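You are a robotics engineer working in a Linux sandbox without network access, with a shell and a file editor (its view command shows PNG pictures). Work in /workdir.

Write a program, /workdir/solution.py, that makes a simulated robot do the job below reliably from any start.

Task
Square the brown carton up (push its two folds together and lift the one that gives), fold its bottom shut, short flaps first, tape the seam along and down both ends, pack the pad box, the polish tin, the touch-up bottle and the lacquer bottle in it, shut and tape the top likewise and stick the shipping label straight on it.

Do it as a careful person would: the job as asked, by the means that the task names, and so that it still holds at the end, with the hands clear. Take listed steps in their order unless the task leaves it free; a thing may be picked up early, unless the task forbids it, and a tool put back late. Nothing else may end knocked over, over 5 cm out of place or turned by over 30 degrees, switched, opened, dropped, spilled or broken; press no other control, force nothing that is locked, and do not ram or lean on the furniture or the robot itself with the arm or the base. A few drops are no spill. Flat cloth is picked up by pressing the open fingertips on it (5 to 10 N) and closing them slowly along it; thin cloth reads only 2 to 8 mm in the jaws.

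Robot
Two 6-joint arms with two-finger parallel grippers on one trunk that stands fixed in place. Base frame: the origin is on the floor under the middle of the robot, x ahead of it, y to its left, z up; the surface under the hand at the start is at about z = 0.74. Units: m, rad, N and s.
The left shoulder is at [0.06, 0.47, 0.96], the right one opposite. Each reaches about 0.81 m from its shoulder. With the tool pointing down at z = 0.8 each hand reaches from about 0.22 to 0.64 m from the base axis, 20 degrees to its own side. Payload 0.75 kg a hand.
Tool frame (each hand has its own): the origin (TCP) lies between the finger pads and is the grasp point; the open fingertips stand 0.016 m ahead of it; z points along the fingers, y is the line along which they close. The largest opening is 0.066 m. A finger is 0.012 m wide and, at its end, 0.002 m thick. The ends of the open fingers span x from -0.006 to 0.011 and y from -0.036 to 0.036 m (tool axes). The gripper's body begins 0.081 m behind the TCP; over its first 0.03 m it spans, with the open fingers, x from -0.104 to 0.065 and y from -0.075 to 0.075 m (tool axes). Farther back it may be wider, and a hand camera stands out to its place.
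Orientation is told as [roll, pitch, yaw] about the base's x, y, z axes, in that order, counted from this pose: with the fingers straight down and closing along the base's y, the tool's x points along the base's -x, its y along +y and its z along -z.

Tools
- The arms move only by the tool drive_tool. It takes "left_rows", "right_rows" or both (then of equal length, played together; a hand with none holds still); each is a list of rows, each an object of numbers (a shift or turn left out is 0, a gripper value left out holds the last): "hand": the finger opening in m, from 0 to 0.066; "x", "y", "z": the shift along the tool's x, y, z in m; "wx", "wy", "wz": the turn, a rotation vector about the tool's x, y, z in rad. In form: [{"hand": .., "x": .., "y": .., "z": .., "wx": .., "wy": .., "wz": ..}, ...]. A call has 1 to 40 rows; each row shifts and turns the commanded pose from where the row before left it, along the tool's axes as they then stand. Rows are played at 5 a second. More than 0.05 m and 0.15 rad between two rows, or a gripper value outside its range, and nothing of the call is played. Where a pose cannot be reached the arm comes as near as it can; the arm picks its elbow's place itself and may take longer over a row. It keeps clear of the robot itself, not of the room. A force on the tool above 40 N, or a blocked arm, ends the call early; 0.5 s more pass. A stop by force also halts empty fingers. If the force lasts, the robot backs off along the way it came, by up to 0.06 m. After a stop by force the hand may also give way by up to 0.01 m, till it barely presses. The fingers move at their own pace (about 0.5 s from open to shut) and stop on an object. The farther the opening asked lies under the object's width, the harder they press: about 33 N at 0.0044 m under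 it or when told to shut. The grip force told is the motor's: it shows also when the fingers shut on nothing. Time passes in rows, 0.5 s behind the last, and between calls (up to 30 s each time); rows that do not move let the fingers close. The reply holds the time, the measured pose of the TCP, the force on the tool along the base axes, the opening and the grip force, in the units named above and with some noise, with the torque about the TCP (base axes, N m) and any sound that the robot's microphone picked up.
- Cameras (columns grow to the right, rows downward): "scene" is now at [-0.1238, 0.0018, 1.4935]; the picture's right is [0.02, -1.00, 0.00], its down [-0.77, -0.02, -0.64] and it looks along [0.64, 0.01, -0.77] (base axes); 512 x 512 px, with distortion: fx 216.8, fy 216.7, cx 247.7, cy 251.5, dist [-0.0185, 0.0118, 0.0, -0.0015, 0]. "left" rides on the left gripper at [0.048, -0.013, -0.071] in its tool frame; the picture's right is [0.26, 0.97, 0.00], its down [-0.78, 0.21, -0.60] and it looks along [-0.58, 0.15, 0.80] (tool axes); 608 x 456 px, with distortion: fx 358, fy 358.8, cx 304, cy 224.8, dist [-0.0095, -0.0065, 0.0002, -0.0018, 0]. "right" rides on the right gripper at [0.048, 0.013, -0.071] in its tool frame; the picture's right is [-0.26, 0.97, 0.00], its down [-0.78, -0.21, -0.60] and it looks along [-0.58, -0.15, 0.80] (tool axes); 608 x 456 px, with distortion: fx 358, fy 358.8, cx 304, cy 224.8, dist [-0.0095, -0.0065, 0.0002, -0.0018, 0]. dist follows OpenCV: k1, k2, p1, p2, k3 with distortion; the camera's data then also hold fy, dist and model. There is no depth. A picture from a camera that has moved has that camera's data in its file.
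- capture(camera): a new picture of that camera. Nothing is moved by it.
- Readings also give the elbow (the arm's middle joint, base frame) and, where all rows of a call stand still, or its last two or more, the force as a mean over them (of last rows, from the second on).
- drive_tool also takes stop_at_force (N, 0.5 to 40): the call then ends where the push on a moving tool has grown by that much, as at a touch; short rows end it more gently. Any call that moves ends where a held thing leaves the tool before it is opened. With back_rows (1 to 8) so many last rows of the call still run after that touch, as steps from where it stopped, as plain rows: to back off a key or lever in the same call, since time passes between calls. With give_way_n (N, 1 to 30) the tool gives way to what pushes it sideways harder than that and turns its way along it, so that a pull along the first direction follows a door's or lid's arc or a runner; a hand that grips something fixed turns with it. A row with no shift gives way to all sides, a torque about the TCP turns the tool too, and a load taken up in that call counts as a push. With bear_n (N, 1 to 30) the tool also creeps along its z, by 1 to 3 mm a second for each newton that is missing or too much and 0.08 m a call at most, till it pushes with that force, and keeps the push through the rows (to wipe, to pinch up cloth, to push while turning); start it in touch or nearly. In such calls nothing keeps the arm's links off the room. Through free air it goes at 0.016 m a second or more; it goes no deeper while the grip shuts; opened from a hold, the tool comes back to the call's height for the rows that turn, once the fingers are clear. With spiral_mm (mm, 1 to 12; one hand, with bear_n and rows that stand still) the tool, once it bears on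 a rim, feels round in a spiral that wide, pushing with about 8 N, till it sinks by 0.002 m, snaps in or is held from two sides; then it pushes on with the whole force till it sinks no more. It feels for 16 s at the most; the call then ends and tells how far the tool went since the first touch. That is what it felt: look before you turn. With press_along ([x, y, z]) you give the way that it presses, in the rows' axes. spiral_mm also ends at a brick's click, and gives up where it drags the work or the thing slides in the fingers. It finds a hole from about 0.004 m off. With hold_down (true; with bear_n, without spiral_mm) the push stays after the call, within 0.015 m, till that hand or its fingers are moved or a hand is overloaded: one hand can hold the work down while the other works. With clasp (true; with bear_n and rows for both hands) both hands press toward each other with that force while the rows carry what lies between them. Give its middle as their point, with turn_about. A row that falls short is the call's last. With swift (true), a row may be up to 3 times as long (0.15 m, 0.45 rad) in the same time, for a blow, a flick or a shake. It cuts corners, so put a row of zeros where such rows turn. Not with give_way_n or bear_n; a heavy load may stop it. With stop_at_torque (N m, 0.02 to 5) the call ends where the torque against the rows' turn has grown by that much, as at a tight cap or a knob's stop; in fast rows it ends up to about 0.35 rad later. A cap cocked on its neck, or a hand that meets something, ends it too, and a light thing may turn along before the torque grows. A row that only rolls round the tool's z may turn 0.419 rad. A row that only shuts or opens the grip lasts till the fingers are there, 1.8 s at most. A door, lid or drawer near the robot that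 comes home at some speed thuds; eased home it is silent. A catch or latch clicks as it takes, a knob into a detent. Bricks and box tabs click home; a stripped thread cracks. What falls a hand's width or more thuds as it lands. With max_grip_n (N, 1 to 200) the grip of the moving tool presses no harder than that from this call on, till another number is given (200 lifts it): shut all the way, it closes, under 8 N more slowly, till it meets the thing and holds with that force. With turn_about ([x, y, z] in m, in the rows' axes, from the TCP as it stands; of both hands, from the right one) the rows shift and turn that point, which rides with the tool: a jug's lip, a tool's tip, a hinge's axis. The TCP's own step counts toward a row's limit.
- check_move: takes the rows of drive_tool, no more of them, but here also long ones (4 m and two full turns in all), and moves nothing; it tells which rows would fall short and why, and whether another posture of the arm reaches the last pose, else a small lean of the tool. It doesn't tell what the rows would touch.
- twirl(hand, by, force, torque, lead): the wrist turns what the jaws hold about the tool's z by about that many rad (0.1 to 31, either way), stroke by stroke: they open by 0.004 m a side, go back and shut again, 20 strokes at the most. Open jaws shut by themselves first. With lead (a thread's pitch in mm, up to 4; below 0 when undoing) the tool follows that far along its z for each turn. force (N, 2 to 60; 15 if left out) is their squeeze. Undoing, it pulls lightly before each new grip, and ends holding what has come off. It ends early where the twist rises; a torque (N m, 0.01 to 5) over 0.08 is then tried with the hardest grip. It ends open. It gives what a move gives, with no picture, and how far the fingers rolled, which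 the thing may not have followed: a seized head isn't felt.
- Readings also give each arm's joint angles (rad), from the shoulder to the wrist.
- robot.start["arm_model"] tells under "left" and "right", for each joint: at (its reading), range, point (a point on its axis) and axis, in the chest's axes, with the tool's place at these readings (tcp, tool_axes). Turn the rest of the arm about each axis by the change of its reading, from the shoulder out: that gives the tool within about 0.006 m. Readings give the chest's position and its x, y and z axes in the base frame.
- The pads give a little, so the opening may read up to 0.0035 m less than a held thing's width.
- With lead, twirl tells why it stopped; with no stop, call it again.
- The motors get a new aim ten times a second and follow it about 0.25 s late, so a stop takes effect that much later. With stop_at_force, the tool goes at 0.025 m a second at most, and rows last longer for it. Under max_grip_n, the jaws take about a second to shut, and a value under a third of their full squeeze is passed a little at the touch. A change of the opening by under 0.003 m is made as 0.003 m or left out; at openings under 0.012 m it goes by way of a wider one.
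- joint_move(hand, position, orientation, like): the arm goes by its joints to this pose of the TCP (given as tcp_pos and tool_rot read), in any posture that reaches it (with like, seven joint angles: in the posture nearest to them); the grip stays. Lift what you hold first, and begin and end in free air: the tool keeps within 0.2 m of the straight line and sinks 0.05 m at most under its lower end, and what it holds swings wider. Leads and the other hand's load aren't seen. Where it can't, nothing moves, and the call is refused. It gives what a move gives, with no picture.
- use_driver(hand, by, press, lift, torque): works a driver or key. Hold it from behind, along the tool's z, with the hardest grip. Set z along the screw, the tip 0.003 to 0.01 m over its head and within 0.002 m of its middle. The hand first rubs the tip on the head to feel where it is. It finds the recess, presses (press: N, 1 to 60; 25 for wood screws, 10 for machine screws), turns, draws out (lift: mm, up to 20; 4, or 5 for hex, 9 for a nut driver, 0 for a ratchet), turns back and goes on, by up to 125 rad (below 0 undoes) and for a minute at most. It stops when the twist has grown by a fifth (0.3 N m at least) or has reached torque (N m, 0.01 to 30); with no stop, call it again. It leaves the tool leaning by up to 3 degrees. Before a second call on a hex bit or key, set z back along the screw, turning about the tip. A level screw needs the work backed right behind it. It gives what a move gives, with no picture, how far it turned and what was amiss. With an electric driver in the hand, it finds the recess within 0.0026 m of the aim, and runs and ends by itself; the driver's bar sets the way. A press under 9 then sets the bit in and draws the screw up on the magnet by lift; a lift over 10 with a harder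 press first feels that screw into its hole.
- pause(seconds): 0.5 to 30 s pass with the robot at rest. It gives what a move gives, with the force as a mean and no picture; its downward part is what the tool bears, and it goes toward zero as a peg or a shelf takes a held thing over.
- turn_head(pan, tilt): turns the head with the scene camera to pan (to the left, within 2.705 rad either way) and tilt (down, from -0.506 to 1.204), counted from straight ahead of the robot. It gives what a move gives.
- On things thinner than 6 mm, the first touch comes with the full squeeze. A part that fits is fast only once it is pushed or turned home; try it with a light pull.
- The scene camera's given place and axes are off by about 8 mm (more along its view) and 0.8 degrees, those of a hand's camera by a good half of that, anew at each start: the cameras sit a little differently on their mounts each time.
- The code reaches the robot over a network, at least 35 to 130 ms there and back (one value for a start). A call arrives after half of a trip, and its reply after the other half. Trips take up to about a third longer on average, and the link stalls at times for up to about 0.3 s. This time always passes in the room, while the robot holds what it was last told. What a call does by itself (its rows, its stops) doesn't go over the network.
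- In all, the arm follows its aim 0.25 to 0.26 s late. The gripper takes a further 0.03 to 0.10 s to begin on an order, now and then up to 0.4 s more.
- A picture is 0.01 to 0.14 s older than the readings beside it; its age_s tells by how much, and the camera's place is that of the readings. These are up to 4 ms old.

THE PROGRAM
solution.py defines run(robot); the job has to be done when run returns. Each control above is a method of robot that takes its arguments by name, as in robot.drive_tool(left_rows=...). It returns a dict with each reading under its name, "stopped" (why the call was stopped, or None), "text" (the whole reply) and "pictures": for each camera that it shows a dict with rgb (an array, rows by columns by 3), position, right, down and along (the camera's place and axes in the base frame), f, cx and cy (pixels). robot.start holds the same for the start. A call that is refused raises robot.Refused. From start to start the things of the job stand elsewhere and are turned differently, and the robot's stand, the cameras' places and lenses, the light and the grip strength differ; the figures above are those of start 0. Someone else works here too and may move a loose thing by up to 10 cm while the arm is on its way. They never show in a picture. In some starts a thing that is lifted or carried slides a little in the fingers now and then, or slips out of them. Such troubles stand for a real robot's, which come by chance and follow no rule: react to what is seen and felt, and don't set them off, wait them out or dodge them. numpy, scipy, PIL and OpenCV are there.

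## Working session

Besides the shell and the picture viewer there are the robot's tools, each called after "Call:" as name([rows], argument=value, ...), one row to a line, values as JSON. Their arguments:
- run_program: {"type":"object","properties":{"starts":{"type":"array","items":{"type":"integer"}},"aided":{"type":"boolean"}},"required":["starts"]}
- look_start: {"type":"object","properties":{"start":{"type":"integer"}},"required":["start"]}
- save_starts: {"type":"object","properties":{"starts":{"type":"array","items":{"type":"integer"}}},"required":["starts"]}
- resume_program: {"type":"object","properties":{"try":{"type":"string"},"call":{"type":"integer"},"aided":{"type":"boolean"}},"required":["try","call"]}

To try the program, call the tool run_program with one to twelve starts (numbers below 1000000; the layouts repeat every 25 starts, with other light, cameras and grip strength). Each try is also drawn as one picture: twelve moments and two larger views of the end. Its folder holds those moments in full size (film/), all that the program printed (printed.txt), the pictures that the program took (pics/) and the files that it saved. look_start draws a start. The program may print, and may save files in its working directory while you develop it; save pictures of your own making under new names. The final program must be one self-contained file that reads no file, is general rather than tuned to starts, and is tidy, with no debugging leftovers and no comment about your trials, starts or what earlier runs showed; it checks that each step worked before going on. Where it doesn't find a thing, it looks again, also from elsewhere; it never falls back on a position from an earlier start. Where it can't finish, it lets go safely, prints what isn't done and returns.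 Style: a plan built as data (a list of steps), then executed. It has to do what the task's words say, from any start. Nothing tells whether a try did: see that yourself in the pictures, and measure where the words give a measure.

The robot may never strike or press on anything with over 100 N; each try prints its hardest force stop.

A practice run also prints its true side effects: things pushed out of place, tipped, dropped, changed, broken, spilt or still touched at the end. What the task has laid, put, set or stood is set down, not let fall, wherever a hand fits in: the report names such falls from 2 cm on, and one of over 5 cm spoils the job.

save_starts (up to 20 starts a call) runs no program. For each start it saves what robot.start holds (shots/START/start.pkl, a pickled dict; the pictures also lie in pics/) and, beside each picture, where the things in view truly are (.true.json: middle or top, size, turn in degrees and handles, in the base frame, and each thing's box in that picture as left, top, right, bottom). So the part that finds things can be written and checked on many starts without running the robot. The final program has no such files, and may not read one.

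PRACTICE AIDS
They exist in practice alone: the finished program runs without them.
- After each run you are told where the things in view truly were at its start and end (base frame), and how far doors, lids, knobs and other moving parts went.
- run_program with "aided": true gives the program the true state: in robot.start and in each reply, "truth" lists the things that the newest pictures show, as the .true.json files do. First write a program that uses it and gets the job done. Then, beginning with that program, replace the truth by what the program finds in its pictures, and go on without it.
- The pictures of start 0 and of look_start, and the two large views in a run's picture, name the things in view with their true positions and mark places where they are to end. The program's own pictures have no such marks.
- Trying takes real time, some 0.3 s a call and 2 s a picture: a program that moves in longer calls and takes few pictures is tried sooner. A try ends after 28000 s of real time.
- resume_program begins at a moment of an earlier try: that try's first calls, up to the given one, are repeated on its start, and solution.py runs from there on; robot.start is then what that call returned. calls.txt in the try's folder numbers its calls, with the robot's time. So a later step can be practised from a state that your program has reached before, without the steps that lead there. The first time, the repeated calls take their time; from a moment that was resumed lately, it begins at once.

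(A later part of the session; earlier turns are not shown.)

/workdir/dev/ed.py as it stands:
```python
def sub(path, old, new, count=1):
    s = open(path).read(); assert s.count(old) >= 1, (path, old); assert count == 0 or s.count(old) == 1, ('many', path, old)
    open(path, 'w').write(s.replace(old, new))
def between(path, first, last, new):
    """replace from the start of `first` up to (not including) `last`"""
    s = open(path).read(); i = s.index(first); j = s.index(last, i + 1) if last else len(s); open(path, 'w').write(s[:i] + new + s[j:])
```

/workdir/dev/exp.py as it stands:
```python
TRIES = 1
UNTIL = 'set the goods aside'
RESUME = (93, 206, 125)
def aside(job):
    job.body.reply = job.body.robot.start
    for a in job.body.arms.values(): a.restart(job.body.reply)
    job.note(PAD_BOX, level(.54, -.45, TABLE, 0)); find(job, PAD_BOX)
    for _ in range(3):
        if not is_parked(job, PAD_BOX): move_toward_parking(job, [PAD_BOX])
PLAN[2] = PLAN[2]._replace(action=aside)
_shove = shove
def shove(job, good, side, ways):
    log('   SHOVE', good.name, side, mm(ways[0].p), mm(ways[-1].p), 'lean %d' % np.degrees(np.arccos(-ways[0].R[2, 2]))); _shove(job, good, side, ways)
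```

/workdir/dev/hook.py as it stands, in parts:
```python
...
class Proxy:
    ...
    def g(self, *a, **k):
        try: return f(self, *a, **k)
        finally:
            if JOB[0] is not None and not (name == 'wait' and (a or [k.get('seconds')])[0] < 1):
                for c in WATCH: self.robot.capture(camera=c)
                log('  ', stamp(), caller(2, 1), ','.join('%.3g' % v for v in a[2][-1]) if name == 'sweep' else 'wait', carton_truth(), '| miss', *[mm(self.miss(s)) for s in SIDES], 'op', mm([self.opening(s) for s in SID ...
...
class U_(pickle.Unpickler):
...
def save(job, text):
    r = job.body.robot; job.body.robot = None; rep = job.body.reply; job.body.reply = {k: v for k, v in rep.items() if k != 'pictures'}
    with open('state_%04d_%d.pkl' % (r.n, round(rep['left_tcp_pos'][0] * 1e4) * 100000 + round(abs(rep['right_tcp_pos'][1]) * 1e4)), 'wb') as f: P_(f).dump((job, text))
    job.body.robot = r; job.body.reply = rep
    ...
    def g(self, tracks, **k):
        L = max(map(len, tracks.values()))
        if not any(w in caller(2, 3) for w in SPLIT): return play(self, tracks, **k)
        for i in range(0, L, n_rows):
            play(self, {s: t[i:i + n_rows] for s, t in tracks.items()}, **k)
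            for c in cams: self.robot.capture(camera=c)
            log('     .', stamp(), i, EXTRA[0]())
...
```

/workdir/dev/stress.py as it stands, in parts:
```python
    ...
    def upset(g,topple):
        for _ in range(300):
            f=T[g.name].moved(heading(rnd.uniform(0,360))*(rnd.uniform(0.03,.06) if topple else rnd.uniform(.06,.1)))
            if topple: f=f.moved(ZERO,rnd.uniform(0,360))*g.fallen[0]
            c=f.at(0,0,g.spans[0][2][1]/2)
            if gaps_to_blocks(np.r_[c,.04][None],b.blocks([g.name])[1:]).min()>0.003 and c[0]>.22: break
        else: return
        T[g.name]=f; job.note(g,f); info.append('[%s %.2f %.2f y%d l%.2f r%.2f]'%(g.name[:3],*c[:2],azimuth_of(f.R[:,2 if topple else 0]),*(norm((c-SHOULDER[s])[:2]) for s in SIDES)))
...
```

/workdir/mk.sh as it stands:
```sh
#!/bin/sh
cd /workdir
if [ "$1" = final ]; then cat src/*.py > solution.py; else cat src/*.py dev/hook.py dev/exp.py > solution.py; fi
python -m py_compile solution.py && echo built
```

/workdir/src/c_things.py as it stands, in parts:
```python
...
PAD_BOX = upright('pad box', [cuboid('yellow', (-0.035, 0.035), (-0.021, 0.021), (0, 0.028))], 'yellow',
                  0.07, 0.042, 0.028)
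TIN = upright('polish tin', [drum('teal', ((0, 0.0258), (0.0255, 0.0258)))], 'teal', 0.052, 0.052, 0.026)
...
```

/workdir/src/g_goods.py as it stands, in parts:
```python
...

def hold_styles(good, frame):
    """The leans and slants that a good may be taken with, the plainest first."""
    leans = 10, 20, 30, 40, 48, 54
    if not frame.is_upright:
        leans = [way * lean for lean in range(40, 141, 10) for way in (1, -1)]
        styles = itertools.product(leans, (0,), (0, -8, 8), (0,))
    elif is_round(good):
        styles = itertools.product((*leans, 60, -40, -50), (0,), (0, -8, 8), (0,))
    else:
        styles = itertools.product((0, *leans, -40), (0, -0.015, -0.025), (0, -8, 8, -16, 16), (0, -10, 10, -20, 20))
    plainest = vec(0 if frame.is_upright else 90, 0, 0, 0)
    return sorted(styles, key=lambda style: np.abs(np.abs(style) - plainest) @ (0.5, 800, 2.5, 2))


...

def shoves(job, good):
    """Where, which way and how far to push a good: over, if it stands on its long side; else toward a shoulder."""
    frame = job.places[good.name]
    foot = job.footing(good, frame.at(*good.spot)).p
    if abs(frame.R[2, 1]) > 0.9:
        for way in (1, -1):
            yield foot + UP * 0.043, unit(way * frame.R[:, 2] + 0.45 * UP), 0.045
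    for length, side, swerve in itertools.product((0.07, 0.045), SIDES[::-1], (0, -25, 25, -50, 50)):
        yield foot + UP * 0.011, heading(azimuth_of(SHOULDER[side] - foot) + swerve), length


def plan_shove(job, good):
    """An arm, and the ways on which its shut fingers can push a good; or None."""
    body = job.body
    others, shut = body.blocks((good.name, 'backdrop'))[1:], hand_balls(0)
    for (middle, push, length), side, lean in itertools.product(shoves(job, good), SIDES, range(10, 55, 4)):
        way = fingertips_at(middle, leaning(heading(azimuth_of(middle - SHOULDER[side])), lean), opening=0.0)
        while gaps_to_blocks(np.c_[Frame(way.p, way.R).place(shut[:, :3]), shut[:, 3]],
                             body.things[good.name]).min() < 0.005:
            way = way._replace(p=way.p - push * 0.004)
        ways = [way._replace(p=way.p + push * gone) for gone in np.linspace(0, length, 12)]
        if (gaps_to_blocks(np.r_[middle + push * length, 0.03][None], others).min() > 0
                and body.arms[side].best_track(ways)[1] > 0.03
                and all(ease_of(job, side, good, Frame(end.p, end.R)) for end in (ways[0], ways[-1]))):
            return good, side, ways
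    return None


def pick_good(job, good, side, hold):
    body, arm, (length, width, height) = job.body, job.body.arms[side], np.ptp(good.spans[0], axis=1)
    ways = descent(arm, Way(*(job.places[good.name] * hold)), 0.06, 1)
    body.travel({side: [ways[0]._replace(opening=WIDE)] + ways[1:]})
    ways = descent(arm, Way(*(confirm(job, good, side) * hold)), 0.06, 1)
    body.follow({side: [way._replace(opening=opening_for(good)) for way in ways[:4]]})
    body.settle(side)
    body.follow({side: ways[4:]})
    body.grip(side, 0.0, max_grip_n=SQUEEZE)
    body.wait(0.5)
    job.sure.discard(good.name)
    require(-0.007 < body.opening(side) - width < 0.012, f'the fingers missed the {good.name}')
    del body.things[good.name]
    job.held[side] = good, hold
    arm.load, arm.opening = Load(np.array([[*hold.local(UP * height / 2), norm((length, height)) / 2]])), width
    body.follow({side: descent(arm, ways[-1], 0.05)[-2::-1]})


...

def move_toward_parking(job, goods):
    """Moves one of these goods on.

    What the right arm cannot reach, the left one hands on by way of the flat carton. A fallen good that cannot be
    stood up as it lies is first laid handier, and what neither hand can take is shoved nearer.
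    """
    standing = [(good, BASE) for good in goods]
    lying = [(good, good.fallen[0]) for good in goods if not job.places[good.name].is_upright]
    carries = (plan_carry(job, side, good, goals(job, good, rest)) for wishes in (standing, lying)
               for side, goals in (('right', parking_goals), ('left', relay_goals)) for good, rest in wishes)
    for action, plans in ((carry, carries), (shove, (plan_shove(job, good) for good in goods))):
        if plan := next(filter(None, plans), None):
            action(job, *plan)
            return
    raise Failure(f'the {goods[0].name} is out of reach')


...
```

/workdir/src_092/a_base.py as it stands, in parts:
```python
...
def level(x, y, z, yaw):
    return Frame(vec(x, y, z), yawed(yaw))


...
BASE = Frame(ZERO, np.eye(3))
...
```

```bash
cd /workdir && python - <<'EOF'
exec(open('dev/ed.py').read())
G='src/g_goods.py'
s=open(G).read()
old=open('src_092/g_goods.py').read()
def cut(t,a,b): return t[t.index(a):t.index(b)]
s=s.replace(cut(s,'def shoves(job','def pick_good('), cut(old,'def plan_shove(job','def pick_good('))
open(G,'w').write(s)
sub(G, '''def hold_styles(good, frame):
    """The leans and slants that a good may be taken with, the plainest first."""
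    leans = 10, 20, 30, 40, 48, 54
    if not frame.is_upright:
''', '''def is_on_long_side(frame):
    return abs(frame.R[2, 1]) > 0.9


def hold_styles(good, frame):
    """The leans and slants that a good may be taken with, the plainest first."""
    leans = 10, 20, 30, 40, 48, 54
    if is_on_long_side(frame):
        return list(itertools.product((*leans, -40), (0,), (90, -90)))
    if not frame.is_upright:
''')
sub(G, '''    body, arm, (length, width, height) = job.body, job.body.arms[side], np.ptp(good.spans[0], axis=1)
''', '''    body, arm, sizes = job.body, job.body.arms[side], np.ptp(good.spans[0], axis=1)
    length, width, height = sizes[0], sizes[np.abs(hold.R[:, 1]).argmax()], sizes[2]
''')
sub(G, '''    standing = [(good, BASE) for good in goods]
    lying = [(good, good.fallen[0]) for good in goods if not job.places[good.name].is_upright]
''', '''    standing = [(good, BASE) for good in goods]
    lying = [(good, rest) for good in goods for rest in handier_rests(good, job.places[good.name])]
''')
sub(G, '''def move_toward_parking(job, goods):''', '''def handier_rests(good, frame):
    """How a fallen good may be laid on its way to standing. From its long side, the pad box goes onto its end."""
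    if is_on_long_side(frame):
        return [level(0, 0, 0, 90) * good.fallen[0], good.fallen[1]]
    return [] if frame.is_upright else good.fallen[:1]


def move_toward_parking(job, goods):''')
EOF
cat dev/stress.py; sed -n '/^def plan_shove/,/^def pick_good/p' src/g_goods.py
```

```text
# offline stress test of goods handling: moved / toppled goods. usage: stress.py MODE n0 n1
import sys
exec(open('/workdir/dev/sim.py').read().split('def simulate')[0])
ORIG={k:globals()[k] for k in('set_good','pick_good','carry','shove')}
def trial(arg):
    mode,seed=arg; n=seed%25; rnd=np.random.default_rng(seed)
    o=lay(n); F=Fake(startof(n)); job=Job(F); b=job.body; info=[]; G=globals(); G.update(ORIG)
    off=vec(*rnd.normal(0,.004,2),0); E=np.load('/workdir/dev/errs.npy')
    for a in b.arms.values(): a.errors=np.r_[E[rnd.integers(len(E))][:6],off+rnd.normal(0,1,3)*(.003,.003,.001)]
    T={g.name:level(*o[g.name]['centre'][:2],TABLE,o[g.name]['yaw']).moved(off) for g in GOODS}
    x=o.get('red tape gun',dict(centre=[.474,.363,.769],yaw=9)); T[GUN.name]=level(*x['centre'],x['yaw'])*level(.1415,-.0505,0,0)
    x=o['shipping label']; T['label']=level(*x['centre'],x['yaw']+90)
    yaw=o['brown carton inside']['yaw']+90; p=vec(*o['brown carton back wall']['centre'])+heading(yaw+90)*.14; job.carton=level(p[0],p[1],TABLE,yaw); job.shape=FLAT.shape; note_lying(job)
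    class V: frame=None
    Eyes.snap=lambda s,c:V()
    G['measure']=lambda th,v,g,*a:T[th.name]; G['inspect']=lambda job,th,g:T[th.name]; G['look']=lambda job:0; G['fit']=lambda v,m,g,*a:Fit(vec(*g),.9,100,0)
    def sg(job,side,frame,h,**k): T[job.held[side][0].name]=frame; ORIG['set_good'](job,side,frame,h,**k); F.held[side]=0
    def pg(job,good,side,hold): F.held[side]=good.spans[0][1][1]*2; ORIG['pick_good'](job,good,side,hold)
    def ca(job,good,side,hold,goal): info.append('%s:%s%d%s'%(good.name[:3],side[0],np.degrees(np.arccos(hold.R[2,2]*-1)),'' if goal.is_upright else 'L')); ORIG['carry'](job,good,side,hold,goal)
    def sh(job,good,side,ways):
        info.append('SHOVE%s%d'%(side[0],azimuth_of(ways[-1].p-ways[0].p))); c=G['confirm']; G['confirm']=lambda *a:0; T[good.name]=T[good.name].moved(ways[-2].p-ways[0].p); ORIG['shove'](job,good,side,ways); G['confirm']=c
    G.update(set_good=sg,pick_good=pg,carry=ca,shove=sh)
    for th in (GUN,LABEL,*GOODS): job.note(th,T[th.name])
    job.note_backdrop(max([T['label'].p[0]+.12]+[T[g.name].p[0]+.045 for g in GOODS]))
    def upset(g,topple):
        for _ in range(300):
            f=T[g.name].moved(heading(rnd.uniform(0,360))*(rnd.uniform(0.03,.06) if topple else rnd.uniform(.06,.1)))
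            if topple: f=f.moved(ZERO,rnd.uniform(0,360))*g.fallen[0]
            c=f.at(0,0,g.spans[0][2][1]/2)
            if gaps_to_blocks(np.r_[c,.04][None],b.blocks([g.name])[1:]).min()>0.003 and c[0]>.22: break
        else: return
        T[g.name]=f; job.note(g,f); info.append('[%s %.2f %.2f y%d l%.2f r%.2f]'%(g.name[:3],*c[:2],azimuth_of(f.R[:,2 if topple else 0]),*(norm((c-SHOULDER[s])[:2]) for s in SIDES)))
    t0=time.time()
    try:
        b.rest(*SIDES)
        if mode=='pad': upset(PAD_BOX,0)
        if mode=='tin': upset(TIN,0)
        if mode=='top': upset(GOODS[2:][seed//25%2],1)
        set_goods_aside(job); require(are_goods_aside(job),'not aside')
        if mode in('plain','ppad','ptop'):
            b.rest(*SIDES); job.stands=True; job.opened=90; job.lower=90; job.flaps=vec(0,-45,0,-45); f=place_at(job,TOP_SITE); job.carton=level(*f.p[:2],TABLE+HEIGHT+.0015,f.yaw); note_standing(job); job.shape=carton_shape(90)
            k=rnd.integers(2)+(2 if mode=='ptop' else 0)
            for i,st in enumerate([s for s in PLAN if s.text.startswith('pack')]):
                if i==k and mode!='plain': upset(GOODS[i],mode=='ptop')
                info.append('P'); st.action(job)
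        res=''
    except Failure as f: res='FAIL %s @%s'%(f,'>'.join('%s:%d'%(x.name,x.lineno) for x in traceback.extract_tb(sys.exc_info()[2])[1:-1]))
    return '%3d cpu=%d %s %s'%(seed,time.time()-t0,' '.join(info),res)
if __name__=='__main__':
    from multiprocessing import Pool
    a=sys.argv; seeds=range(int(a[2]),int(a[3])) if a[2].isdigit() else eval(a[2])
    with Pool(2,maxtasksperchild=1) as p:
        for r in p.imap(trial,[(a[1],s) for s in seeds]): print(r,flush=True)
def plan_shove(job, good):
    """An arm, and the ways on which its shut fingers can push a good toward a shoulder; or None."""
    body, middle = job.body, job.footing(good, job.places[good.name].at(*good.spot)).p + UP * 0.011
    others, shut = body.blocks((good.name, 'backdrop'))[1:], hand_balls(0)
    options = itertools.product((0.07, 0.045), SIDES[::-1], (0, -25, 25, -50, 50), SIDES, range(10, 55, 4))
    for length, target, swerve, side, lean in options:
        push = heading(azimuth_of(SHOULDER[target] - middle) + swerve)
        way = fingertips_at(middle, leaning(heading(azimuth_of(middle - SHOULDER[side])), lean), opening=0.0)
        while gaps_to_blocks(np.c_[Frame(way.p, way.R).place(shut[:, :3]), shut[:, 3]],
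                             body.things[good.name]).min() < 0.005:
            way = way._replace(p=way.p - push * 0.004)
        ways = [way._replace(p=way.p + push * gone) for gone in np.linspace(0, length, 12)]
        if (gaps_to_blocks(np.r_[middle + push * length, 0.03][None], others).min() > 0
                and body.arms[side].best_track(ways)[1] > 0.03
                and all(ease_of(job, side, good, Frame(end.p, end.R)) for end in (ways[0], ways[-1]))):
            return good, side, ways
    return None


def pick_good(job, good, side, hold):
```

```bash
cd /workdir && export OMP_NUM_THREADS=1 OPENBLAS_NUM_THREADS=1 && python - <<'EOF'
exec(open('dev/ed.py').read())
S='dev/stress.py'
sub(S,"*g.fallen[0]","*g.fallen[topple-1]")
sub(S,"F.held[side]=good.spans[0][1][1]*2;","F.held[side]=np.ptp(good.spans[0],axis=1)[np.abs(hold.R[:,1]).argmax()];")
sub(S,"        if mode=='tin': upset(TIN,0)\n","        if mode=='tin': upset(TIN,0)\n        if mode=='rim': upset(TIN,1)\n        if mode=='end': upset(PAD_BOX,1)\n        if mode=='side': upset(PAD_BOX,2)\n")
EOF
for m in side rim end; do echo == $m; timeout 180 python dev/stress.py $m 0 10 | cut -c1-230; done
```

```text
== side
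  0 cpu=1 [pad 0.57 -0.06 y-14 l0.73 r0.65] tou:r9 pol:r9 lac:r39 pad:r90L pad:r50 
  1 cpu=1 [pad 0.66 0.07 y149 l0.72 r0.80] pol:r9 tou:r9 lac:r9 FAIL the pad box is out of reach @set_goods_aside:243
  2 cpu=4 [pad 0.58 -0.17 y154 l0.82 r0.60] pol:r9 lac:r9 tou:r29 pad:r90L pad:r90L pad:r90L pad:r90L pad:r90L pad:r90L pad:r90L pad:r90L pad:r90L FAIL not aside @
  3 cpu=2 [pad 0.66 0.21 y-39 l0.65 r0.91] pol:r29 tou:l19 tou:r29 lac:l39 lac:r29 SHOVEl106 FAIL the pad box is out of reach @set_goods_aside:243
  4 cpu=2 [pad 0.61 0.10 y97 l0.66 r0.79] pol:r9 lac:r9 tou:r19 SHOVEl95 FAIL the pad box is out of reach @set_goods_aside:243
  5 cpu=2 [pad 0.61 0.00 y-122 l0.72 r0.73] lac:r9 pol:r9 tou:l9 tou:r9 pad:l90L pad:r50 
  6 cpu=4 [pad 0.60 -0.09 y-175 l0.78 r0.66] pol:r9 tou:r9 lac:r9 SHOVEr-94 pad:r90L pad:r90L pad:r90L pad:r90L pad:r90L pad:r90L pad:r90L pad:r90L FAIL not aside @
  7 cpu=4 [pad 0.58 -0.11 y137 l0.78 r0.63] pol:r9 tou:r9 lac:l29 lac:r9 pad:r90L pad:r90L pad:r90L pad:r90L pad:r90L pad:r90L pad:r90L pad:r90L FAIL not aside @
  8 cpu=3 [pad 0.44 -0.18 y-105 l0.75 r0.48] tou:r9 pol:r29 lac:l29 lac:r9 pad:r90L pad:r50 
  9 cpu=5 [pad 0.47 -0.25 y94 l0.83 r0.46] lac:r9 pol:r9 tou:r19 pad:r90L pad:r90L pad:r90L pad:r90L pad:r90L pad:r90L pad:r90L pad:r90L pad:r90L FAIL not aside @
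== rim
  0 cpu=2 [pol 0.59 -0.20 y131 l0.85 r0.59] tou:r9 pol:r50 pad:r9 lac:r39 
  1 cpu=2 [pol 0.49 -0.22 y-154 l0.82 r0.50] pol:r50 tou:r9 lac:r9 pad:r54 
  2 cpu=2 [pol 0.46 -0.28 y61 l0.85 r0.44] pol:r50 lac:r9 pad:r19 tou:r29 
  3 cpu=6 [pol 0.68 -0.10 y37 l0.84 r0.72] tou:l19 tou:r29 pad:l12 pad:r29 lac:l39 lac:r29 pol:r140L pol:r50 
  4 cpu=3 [pol 0.41 -0.15 y-77 l0.71 r0.48] pol:r50 lac:r9 tou:r19 pad:l48 pad:r19 
  5 cpu=2 [pol 0.53 -0.12 y-81 l0.75 r0.59] lac:r9 pol:r50 pad:r39 tou:l9 tou:r9 
  6 cpu=2 [pol 0.54 -0.19 y162 l0.81 r0.56] pol:r50 tou:r9 lac:r9 pad:r30 
  7 cpu=4 [pol 0.39 -0.22 y-168 l0.76 r0.41] pol:r50 tou:r9 pad:r15 lac:l29 lac:r9 
  8 cpu=9 [pol 0.58 -0.09 y-44 l0.76 r0.64] pad:r39 tou:r9 lac:l29 lac:r9 pol:r90L pol:r50 
  9 cpu=8 [pol 0.57 -0.25 y2 l0.88 r0.56] pad:r0 lac:r9 tou:r19 pol:r90L pol:r50 
== end
  0 cpu=1 [pad 0.57 -0.06 y75 l0.73 r0.65] tou:r9 pol:r9 lac:r39 pad:r110L pad:r50 
  1 cpu=1 [pad 0.66 0.07 y-120 l0.72 r0.80] pol:r9 tou:r9 lac:r9 FAIL the pad box is out of reach @set_goods_aside:243
  2 cpu=1 [pad 0.58 -0.17 y-115 l0.82 r0.60] pol:r9 pad:r50 lac:r9 tou:r29 
  3 cpu=1 [pad 0.66 0.21 y50 l0.65 r0.91] pol:r29 tou:l19 tou:r29 lac:l39 lac:r29 FAIL the pad box is out of reach @set_goods_aside:243
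  4 cpu=1 [pad 0.61 0.10 y-172 l0.66 r0.79] pol:r9 lac:r9 tou:r19 pad:l50 pad:r29 
  5 cpu=2 [pad 0.61 0.00 y-32 l0.72 r0.73] lac:r9 pol:r9 tou:l9 tou:r9 pad:l140L pad:r50 
  6 cpu=1 [pad 0.60 -0.09 y-85 l0.78 r0.66] pol:r9 tou:r9 lac:r9 pad:r50 
  7 cpu=1 [pad 0.58 -0.11 y-132 l0.78 r0.63] pol:r9 tou:r9 pad:r50 lac:l29 lac:r9 
  8 cpu=2 [pad 0.44 -0.18 y-15 l0.75 r0.48] tou:r9 pad:r50 pol:r29 lac:l29 lac:r9 
  9 cpu=1 [pad 0.37 -0.24 y-145 l0.77 r0.39] pad:r39 lac:r9 pol:r9 tou:r19 
```

```bash
cd /workdir && export OMP_NUM_THREADS=1 OPENBLAS_NUM_THREADS=1 && python - <<'EOF'
exec(open('dev/ed.py').read())
sub('src/g_goods.py', "        return [level(0, 0, 0, 90) * good.fallen[0], good.fallen[1]]\n", """        on_end, on_side = good.fallen
        return [level(0, 0, 0, yaw) * on_end * level(0, 0, 0, end) for yaw in (90, -90) for end in (0, 180)] + [on_side]
""")
EOF
timeout 280 python dev/stress.py side 0 14 | cut -c1-230; python dev/lint.py | tail -5
```

```text
  0 cpu=1 [pad 0.57 -0.06 y-14 l0.73 r0.65] tou:r9 pol:r9 lac:r39 pad:r90L pad:r50 
  1 cpu=1 [pad 0.66 0.07 y149 l0.72 r0.80] pol:r9 tou:r9 lac:r9 FAIL the pad box is out of reach @set_goods_aside:244
  2 cpu=2 [pad 0.58 -0.17 y154 l0.82 r0.60] pol:r9 lac:r9 tou:r29 pad:r90L pad:r50 
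  3 cpu=2 [pad 0.66 0.21 y-39 l0.65 r0.91] pol:r29 tou:l19 tou:r29 lac:l39 lac:r29 SHOVEl106 FAIL the pad box is out of reach @set_goods_aside:244
  4 cpu=1 [pad 0.61 0.10 y97 l0.66 r0.79] pol:r9 lac:r9 tou:r19 pad:l90L pad:r50 
  5 cpu=2 [pad 0.61 0.00 y-122 l0.72 r0.73] lac:r9 pol:r9 tou:l9 tou:r9 pad:l90L pad:r50 
  6 cpu=3 [pad 0.60 -0.09 y-175 l0.78 r0.66] pol:r9 tou:r9 lac:r9 SHOVEr-94 pad:r90L SHOVEr137 pad:r50 
  7 cpu=2 [pad 0.58 -0.11 y137 l0.78 r0.63] pol:r9 tou:r9 lac:l29 lac:r9 pad:r90L SHOVEr137 pad:r50 
  8 cpu=3 [pad 0.44 -0.18 y-105 l0.75 r0.48] tou:r9 pol:r29 lac:l29 lac:r9 pad:r90L pad:r50 
  9 cpu=3 [pad 0.47 -0.25 y94 l0.83 r0.46] lac:r9 pol:r9 tou:r19 pad:r90L SHOVEr137 pad:r50 
 10 cpu=3 [pad 0.44 -0.14 y-148 l0.72 r0.51] tou:r9 lac:r9 pol:l19 pol:r9 pad:r90L pad:r50 
 11 cpu=1 [pad 0.54 -0.06 y-99 l0.71 r0.63] tou:r9 lac:r9 pol:r19 pad:r90L pad:r50 
 12 cpu=3 [pad 0.58 -0.10 y-168 l0.77 r0.63] pol:r9 lac:r9 tou:r9 SHOVEr165 pad:r90L pad:r50 
 13 cpu=2 [pad 0.41 -0.27 y-57 l0.82 r0.41] pol:r9 lac:r19 tou:l9 tou:r19 pad:r90L pad:r50 
unused [] [] set()
twice set()
long [] trailing [] lines 2614
```

```bash
cd /workdir && sed -i 's/for _ in range(3):/for _ in range(5):/' dev/exp.py && ./mk.sh
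```

```text
built
```

Call:
resume_program(try="093_start206", call=176, aided=true)

```text
start 206: the program ran to its end; ended at 371 s after 47 calls; force stops 0; side effects: none; picture: runs/096_start206/film.png
truly, at the start (base frame, m): pad box middle [0.577, -0.075, 0.754], turned -78.0 degrees; brown carton inside top [0.252, 0.062, 0.813], turned -77.0 degrees; polish tin middle [0.518, -0.169, 0.753], turned 170.0 degrees; touch-up bottle middle [0.585, -0.263, 0.777], turned -125.0 degrees; lacquer bottle middle [0.496, -0.049, 0.777], turned -3.0 degrees; shipping label middle [0.537, 0.104, 0.815], turned -78.0 degrees; brown carton back wall middle [0.328, -0.063, 0.751], turned to 178.0 degrees (shut 90.0, open 0.0); brown carton back bottom flap middle [0.244, -0.083, 0.751], turned to 0.0 degrees (shut 90.0, open 0.0); brown carton back top flap middle [0.412, -0.043, 0.751], turned to 0.0 degrees (shut 90.0, open 0.0); brown carton left wall middle [0.288, 0.102, 0.748], turned to 2.0 degrees (shut 90.0, open 0.0); brown carton front top flap middle [0.379, 0.093, 0.742], turned to 0.0 degrees (shut 90.0, open 0.0); brown carton left bottom flap middle [0.208, 0.083, 0.748], turned to 0.0 degrees (shut 90.0, open 0.0); brown carton left top flap middle [0.369, 0.121, 0.748], turned to 0.0 degrees (shut 90.0, open 0.0); label feeder middle [0.574, 0.111, 0.777], turned -78.0 degrees
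truly, at the end (base frame, m): pad box middle [0.555, -0.5, 0.754], turned 177.0 degrees; brown carton inside top [0.252, 0.062, 0.813], turned -77.0 degrees; polish tin middle [0.518, -0.169, 0.753], turned 170.0 degrees; touch-up bottle middle [0.585, -0.263, 0.777], turned -125.0 degrees; lacquer bottle middle [0.496, -0.049, 0.777], turned -3.0 degrees; shipping label middle [0.537, 0.104, 0.815], turned -78.0 degrees; red tape gun middle [0.522, 0.345, 0.769], turned -5.0 degrees; brown carton left top flap middle [0.369, 0.121, 0.748], turned to 0.0 degrees (shut 90.0, open 0.0); brown carton left wall middle [0.288, 0.102, 0.748], turned to 2.0 degrees (shut 90.0, open 0.0)
truly, parts that move: brown carton back wall turns from 90 (shut) to 0 (open) degrees: 178 at the start, 178 to 178 on the way, 178 at the end; brown carton back bottom flap turns from 90 (shut) to 0 (open) degrees: 0 at the start, 0 to 0 on the way, 0 at the end; brown carton back top flap turns from 90 (shut) to 0 (open) degrees: 0 at the start, 0 to 0 on the way, 0 at the end; brown carton left wall turns from 90 (shut) to 0 (open) degrees: 2 at the start, 2 to 2 on the way, 2 at the end; brown carton front top flap turns from 90 (shut) to 0 (open) degrees: 0 at the start, 0 to 0 on the way, 0 at the end; brown carton left bottom flap turns from 90 (shut) to 0 (open) degrees: 0 at the start, 0 to 0 on the way, 0 at the end; brown carton left top flap turns from 90 (shut) to 0 (open) degrees: 0 at the start, 0 to 0 on the way, 0 at the end
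Not done: set the goods aside
```

View /workdir/runs/092_start100/film.png

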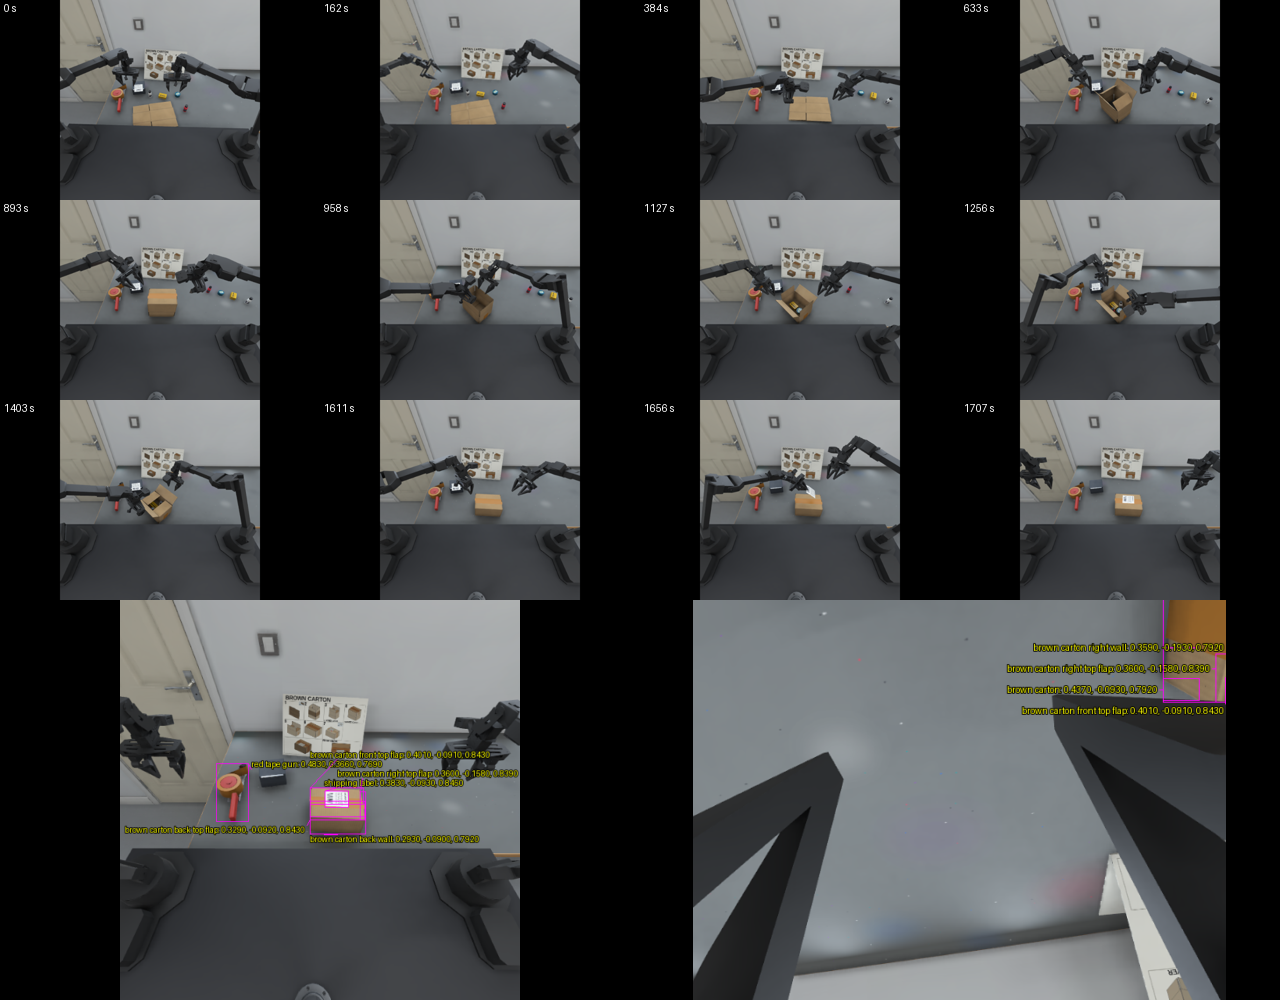

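```bash
cd /workdir && cat src/f_tape.py; ls runs/092_start100/pics | wc -l; ls runs/092_start100/pics | tail -12
```

```text
# ---------------------------------------------------------------- taping

def gun_grasp(x, y, z, pitch):
    return Frame(vec(x, y, z), rot_y(-math.radians(pitch)) @ HAND_DOWN @ yawed(180))


GUN_GRASP = gun_grasp(-0.187, 0.0316, -0.003, 10)       # the tool as it takes the lying gun
GUN_HANGING = gun_grasp(-0.193, 0.033, -0.007, 52)      # and once the gun has swung down to its stop
GUN_SWING = vec(0, 1, 0, 1, 0, 1)                       # the turns and shifts that the fingers leave it
GUN_BALLS = np.array([(x, y, z, 0.018) for x, y in ((0, 0), (-0.012, 0.018), (-0.035, 0.03)) for z in (-0.014, 0.014)]
                     + [(-0.105 + 0.027 * cos(a), 0.06 + 0.027 * sin(a), 0, 0.034) for a in range(0, 360, 60)]
                     + [(x, 0.0316, 0, 0.02) for x in np.linspace(-0.17, -0.283, 5)])


def gun_load(grasp):
    balls = np.c_[grasp.local(GUN_BALLS[:, :3]), GUN_BALLS[:, 3]]
    return Load(balls, 0.35, grasp.local((-0.11, 0.04, 0)), grasp.local(ZERO), reach=0.574)


def measure_grasp(job, heed=1):
    """Sees how the gun sits in the left hand, and takes over the turns and shifts that it is to `heed`.

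    Returns whether the gun was seen.
    """
    body, (_, grasp) = job.body, job.held['left']
    view, tool = job.eyes.snap('left'), body.tool('left')
    result = fit([view], lambda change: (placed(tool * nudged(grasp, change).inverse, GUN.shape), [view.frame]),
                 np.zeros(6), (0.02, 0.1, 0.02, 0.006, 0.0015, 0.006), (0.02, 0.012, 0.006, 0.003, 0.002))
    if result.support > 0.4:
        grasp = nudged(grasp, result.values * heed)
        job.held['left'], body.arms['left'].load = (GUN, grasp), gun_load(grasp)
    return result.support > 0.4


class Roller:
    """Steers the gun's roller over the carton."""

    def __init__(self, job, key):
        self.job, self.body, self.box = job, job.body, job.carton
        self.key = vec(*key)    # where it was last sent
        self.stray = ZERO       # how far the soft arm lets it stray sideways for each newton of its push
        self.aside = 0.0        # how far beside the seam it is steered

    def pose(self, _, along, height, pitch, push_along, push_up):
        """The roller at `along` and `height` from the middle of the lid, the handle raised by `pitch`."""
        seam = self.box.R[:, 0]
        x, y = -seam * cos(pitch) - UP * sin(pitch), -seam * sin(pitch) + UP * cos(pitch)
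        force = seam * push_along + UP * push_up
        place = self.box.at(along, self.aside, CARD + height) - self.stray * norm(force)
        return Way(*(Frame(place, np.c_[x, y, np.cross(x, y)]) * self.job.held['left'][1]), force=force)

    def roll(self, keys, step=0.005):
        """Goes on through these keys; returns where along the seam it has got to."""
        arm = self.body.arms['left']
        self.body.sweep(['left'], self.pose, [self.key, *keys], step)
        self.key, place, push = vec(*keys[-1]), self.body.tool('left').place(arm.load.point), norm(arm.force)
        off = place - Frame(*arm.way[:2]).place(arm.load.point)
        self.stray = ZERO
        if push > 3:
            self.stray = np.clip(off - arm.force * (off @ arm.force) / push ** 2, -0.012, 0.012) / push
        along, _, height = self.box.local(place)
        require(height > CARD + self.key[1] - 0.013, 'the roller has slipped off the lid')
        return along

    def realign(self, aside):
        """Eases the roller off the card, where it can move sideways, and sees whether the gun has swung."""
        push = self.key[3:]
        self.roll([np.r_[self.key[:2] - 0.004 * unit(push), self.key[2], 0, 0]])
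        measure_grasp(self.job, GUN_SWING)
        self.aside = aside
        self.roll([self.key])

    def press(self, keys):
        """Rolls from key to key; a stretch where no tape is heard to come off is done again, harder and aside."""
        for last in keys:
            first = self.key
            self.roll([last])
            for aside, gain in ((None, 1.15), (0.0, 1.15), (-0.007, 1.2), (0.007, 1.25)):
                if 'rip' not in self.body.sounds:
                    if aside is not None:
                        self.realign(aside)
                    harder = vec(1, 1, 1, gain, gain)
                    self.roll([last * harder])
                    self.roll([first * harder, last * harder])
            self.key, self.aside = vec(*last), self.aside if 'rip' in self.body.sounds else 0.0
            self.body.sounds.clear()


def hold_pose(box):
    """The right hand's open fingertips on the lid, one on each long flap."""
    def pose(_, along, across, height, push):
        R = leaning(heading(box.yaw + np.interp(height, (0, 0.045), (52, 40))), 40)
        return fingertips_at(box.at(along, across, CARD + height), R, TIP_FRONT, WIDE, -UP * push)
    return pose


TAIL = 0.043
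GUN_OVER = [(0.135, 0.09, 58, 0, 0), (-0.138, 0.09, 72, 0, 0), (-0.138, 0.03, 86, 0, 0), (-0.138, -0.03, 92, 0, 0)]
GUN_NEAR = [GUN_OVER[-1], (-0.13, -TAIL, 92, 0, 0)]
GUN_TO_WALL = [(-0.118, -TAIL, 92, 0, 0)]
GUN_UP_WALL = [(-0.115, -TAIL, 92, 6.1, 0), (-0.115, -0.012, 92, 6.1, 1)]
GUN_OFF_WALL = [(-0.115, -0.004, 92, 0, 1)]
GUN_ONTO_LID = [(-0.117, 0.018, 92, 0, 1), (-0.076, 0.018, 92, 1, 0), (-0.076, 0.012, 92, 0, -7),
                (-0.076, 0.012, 92, 0, -14)]
GUN_TO_EDGE = [(along, 0.012, 92, 0, -14) for along in (-0.081, -0.088, -0.089, -0.091)]
GUN_ALONG = [(along, 0.012, np.interp(along, (-0.069, 0, 0.085), (88, 64, 39)),
              0, np.interp(along, (-0.04, 0.085), (-14, -9))) for along in np.linspace(-0.066, 0.085, 7)]
GUN_OFF_LID = [(0.1, 0.012, 35, 1, -6), (0.112, 0.01, 35, 2, 0), (0.121, 0.005, 35, 1, 0), (0.121, -0.011, 35, 0, -1)]
GUN_DOWN_WALL = [(0.115, -0.011, 35, -6.5, -1), (0.115, -TAIL + 0.003, 35, -6.5, -1)]
GUN_CUT = [(0.115, -TAIL, 58, -5, 0), (0.115, -TAIL, 58, 0, 0), (0.135, -TAIL, 58, 0, 0), (0.135, 0.03, 58, 0, 0)]
HOLD_FAR = [(0.065, 0, 0.07, 0), (0.065, 0, 0.04, 0), (0.065, 0, 0, 20)]
HOLD_SHUT = [*HOLD_FAR[:2], (0.065, 0, 0, 0), HOLD_FAR[-1]]     # flaps that a first strip holds do not push back
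HOLD_ASIDE = [HOLD_FAR[-1], (0.065, 0, 0, 0), (0.065, -0.01, 0.02, 0), (-0.03, -0.16, 0.05, 0)]
HOLD_NEAR = [HOLD_ASIDE[-1], (-0.05, 0, 0.04, 0), (-0.05, 0, 0.005, 0), (-0.05, 0, 0, 0), (-0.05, 0, 0, 15)]
HOLD_AWAY = [HOLD_NEAR[-1], (-0.05, 0, 0, 0), (-0.05, 0, 0.03, 0), HOLD_ASIDE[-1]]
GUN_KEYS = GUN_OVER + GUN_NEAR + GUN_UP_WALL + GUN_ONTO_LID + GUN_ALONG + GUN_OFF_LID + GUN_CUT
HOLD_KEYS = HOLD_FAR + HOLD_ASIDE + HOLD_NEAR + HOLD_AWAY


def handle_way(job, place):
    """The way that takes the gun where it lies; a little askew where the wrist cannot roll so far."""
    def merit(way):
        return min(0.08, job.body.arms['left'].best_track([raised(way, height) for height in (0, 0.08, 0.26)])[1])

    grasp = place * GUN_GRASP
    return max((Way(*grasp.moved(ZERO, skew)) for skew in (0, 3, -3, 6, -6, 9, -9, 12, -12)), key=merit)


def take_gun(job):
    """Takes the gun by its handle, gently at first so that it swings down to its stop as it is lifted."""
    body = job.body
    way = handle_way(job, find(job, GUN))._replace(opening=0.05)
    body.travel({'left': [raised(way, 0.08), way, raised(way, 0.26)]})
    confirm(job, GUN, 'left')
    body.glide({'left': raised(way, 0.03)})
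    body.settle('left')
    body.glide({'left': way}, step=0.008)
    body.grip('left', 0.0, max_grip_n=12)
    body.wait(1)
    require(0.012 < body.opening('left') < 0.03, 'the fingers missed the tape gun')
    del body.things[GUN.name]
    job.gun_home = job.gun_home or job.places[GUN.name]
    job.held['left'] = GUN, GUN_HANGING
    body.shift('left', UP * 0.16, step=0.008)
    body.wait(1)
    body.grip('left', 0.0, max_grip_n=200)
    body.arms['left'].load, body.arms['left'].opening = gun_load(GUN_HANGING), 0.02
    body.shift('left', UP * 0.04)
    require(measure_grasp(job), 'the tape gun has not come along')


def put_gun_back(job):
    """Lowers the gun onto its place, where it swings back to level between the loosened fingers."""
    body, place = job.body, job.gun_home
    way = handle_way(job, place)
    body.travel({'left': [raised(way, 0.22), way]}, step=0.025)
    body.glide({'left': raised(way, 0.145)}, step=0.015)
    body.arms['left'].load = EMPTY
    body.grip('left', 0.0, max_grip_n=12)
    body.glide({'left': raised(way, 0.002)}, step=0.008)
    body.grip('left', 0.05, max_grip_n=200)
    del job.held['left']
    job.gun_home = None
    job.note(GUN, place)
    body.shift('left', UP * 0.08, step=0.015)


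def is_shut(job):
    return job.flaps[1::2].min() > 70


def lay_tape(job):
    """One strip: up the near end wall, along the seam and down the far one, while the right hand holds the lid."""
    body, hold, roller = job.body, hold_pose(job.carton), Roller(job, GUN_OVER[0])
    body.approach(['left'], roller.pose, GUN_KEYS)
    roller.roll(GUN_OVER, step=0.025)
    confirm_carton(job)
    require(measure_grasp(job), 'the tape gun has slipped')
    roller.roll(GUN_NEAR, step=0.008)
    body.settle('left')
    body.approach(['right'], hold, HOLD_KEYS)
    body.sweep(['right'], hold, HOLD_SHUT if is_shut(job) else HOLD_FAR, step=0.005)
    roller.roll(GUN_TO_WALL)
    body.sounds.clear()
    roller.press(GUN_UP_WALL)
    roller.roll(GUN_OFF_WALL)
    roller.roll(GUN_ONTO_LID[:1])
    measure_grasp(job, GUN_SWING)
    roller.roll(GUN_ONTO_LID[1:])
    for key in GUN_TO_EDGE:
        if roller.roll([key]) < -0.085:
            break
    roller.press(GUN_ALONG[:1])
    body.sweep(['right'], hold, HOLD_ASIDE, step=0.015)
    roller.press(GUN_ALONG[1:])
    body.sweep(['right'], hold, HOLD_NEAR, step=0.012)
    roller.roll(GUN_OFF_LID)
    roller.press(GUN_DOWN_WALL)
    roller.roll(GUN_CUT, step=0.006)
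    body.sweep(['right'], hold, HOLD_AWAY, step=0.015)


def tape_seam(job, site):
    slide_box(job, site, 0.012, 5)
    job.body.rest('right')
    take_gun(job)
    lay_tape(job)
    job.flaps[1::2] = 90
    note_standing(job)
    put_gun_back(job)


def shows_tape(view, box, spot, normal):
    """Whether a spot of the carton has a deeper colour than the card either side of it."""
    points = box.place([vec(*spot) + (0, across, 0) for across in (-0.012, 0.012, -0.045, 0.045)])
    columns, rows = np.clip(view.project(points), 0, np.subtract(view.size, 1)).astype(int).T
    depths = np.where(view.hidden[rows, columns], math.nan, view.saturation[rows, columns])
    return unit(view.frame.p - points[0]) @ normal > 0.2 and depths[:2].sum() > 1.22 * depths[2:].sum()


def is_taped(job):
    look(job)
    box, seam, eyes = job.carton, job.carton.R[:, 0], job.eyes
    if not is_shut(job):
        return False
    spots = [((along, 0, CARD), UP) for along in np.linspace(-0.085, 0.085, 5)]
    spots += [((end * (LENGTH / 2 + CARD), 0, -0.025), end * seam) for end in (-1, 1)]
    for slant in (0.6, 0.9, 0.4):
        eyes.go({side: eyes.near_stance(side, box.at(-INWARD[side] * 0.07, 0, 0),
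                                        INWARD[side] * (seam * slant + (0, 0.4, 0)) - UP, 0.28) for side in SIDES})
        views = [eyes.snap(side) for side in SIDES]
        spots = [spot for spot in spots if not any(shows_tape(view, box, *spot) for view in views)]
        if not spots:
            return True
    return False


def return_gun(job):
    """Needed only where the gun has slipped from the hand."""
    if job.gun_home:
        take_gun(job)
        put_gun_back(job)


def is_gun_back(job):
    return job.gun_home is None


464
889_scene.json
889_scene.png
890_left.json
890_left.png
891_right.json
891_right.png
894_scene.json
894_scene.png
895_left.json
895_left.png
896_right.json
896_right.png
```

```bash
cd /workdir && cat > dev/tapes.py <<'EOF'
# sheet of the seam close-ups (bottom left/right, top left/right) and last label view of unaided tries: tapes.py RUN START...
import sys,glob,os,re
from PIL import Image,ImageDraw
run=sys.argv[1]; starts=sys.argv[2:]; W,H=300,225
sheet=Image.new('RGB',(5*W,H*len(starts)))
for r,s in enumerate(starts):
    d='/workdir/runs/%s_start%s/pics/'%(run,s)
    P={int(f.split('_')[0]):f for f in os.listdir(d) if f.endswith('png') and not f.startswith('000')}
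    pairs=[n for n in sorted(P) if 'left' in P[n] and 'right' in P.get(n+1,'') and n-1 not in P and n>300]
    groups=[]
    for n in pairs:
        if groups and n-groups[-1][-1]<130: groups[-1].append(n)
        else: groups.append([n])
    print(s,groups)
    picks=[n+k for g in groups[:2] for n in [g[-1]] for k in (0,1)]; picks+=[None]*(4-len(picks))+[max(P)]
    for c,n in enumerate(picks):
        if n is None: continue
        im=Image.open(d+P[n]).convert('RGB'); im=im.crop((104,60,504,360)) if c<4 else im.crop((104,60,504,360))
        im=im.resize((W,H),Image.LANCZOS); ImageDraw.Draw(im).text((3,3),'%s %s'%(s,P[n]),fill=(0,255,255)); sheet.paste(im,(c*W,r*H))
sheet.save('/tmp/m.png')
EOF
python dev/tapes.py 092 100 101 102 103 104 105
```

```text
100 [[488], [837]]
101 [[554], [898]]
102 [[498], [838]]
103 [[603], [944]]
104 [[517], [854]]
105 [[527], [864]]
```

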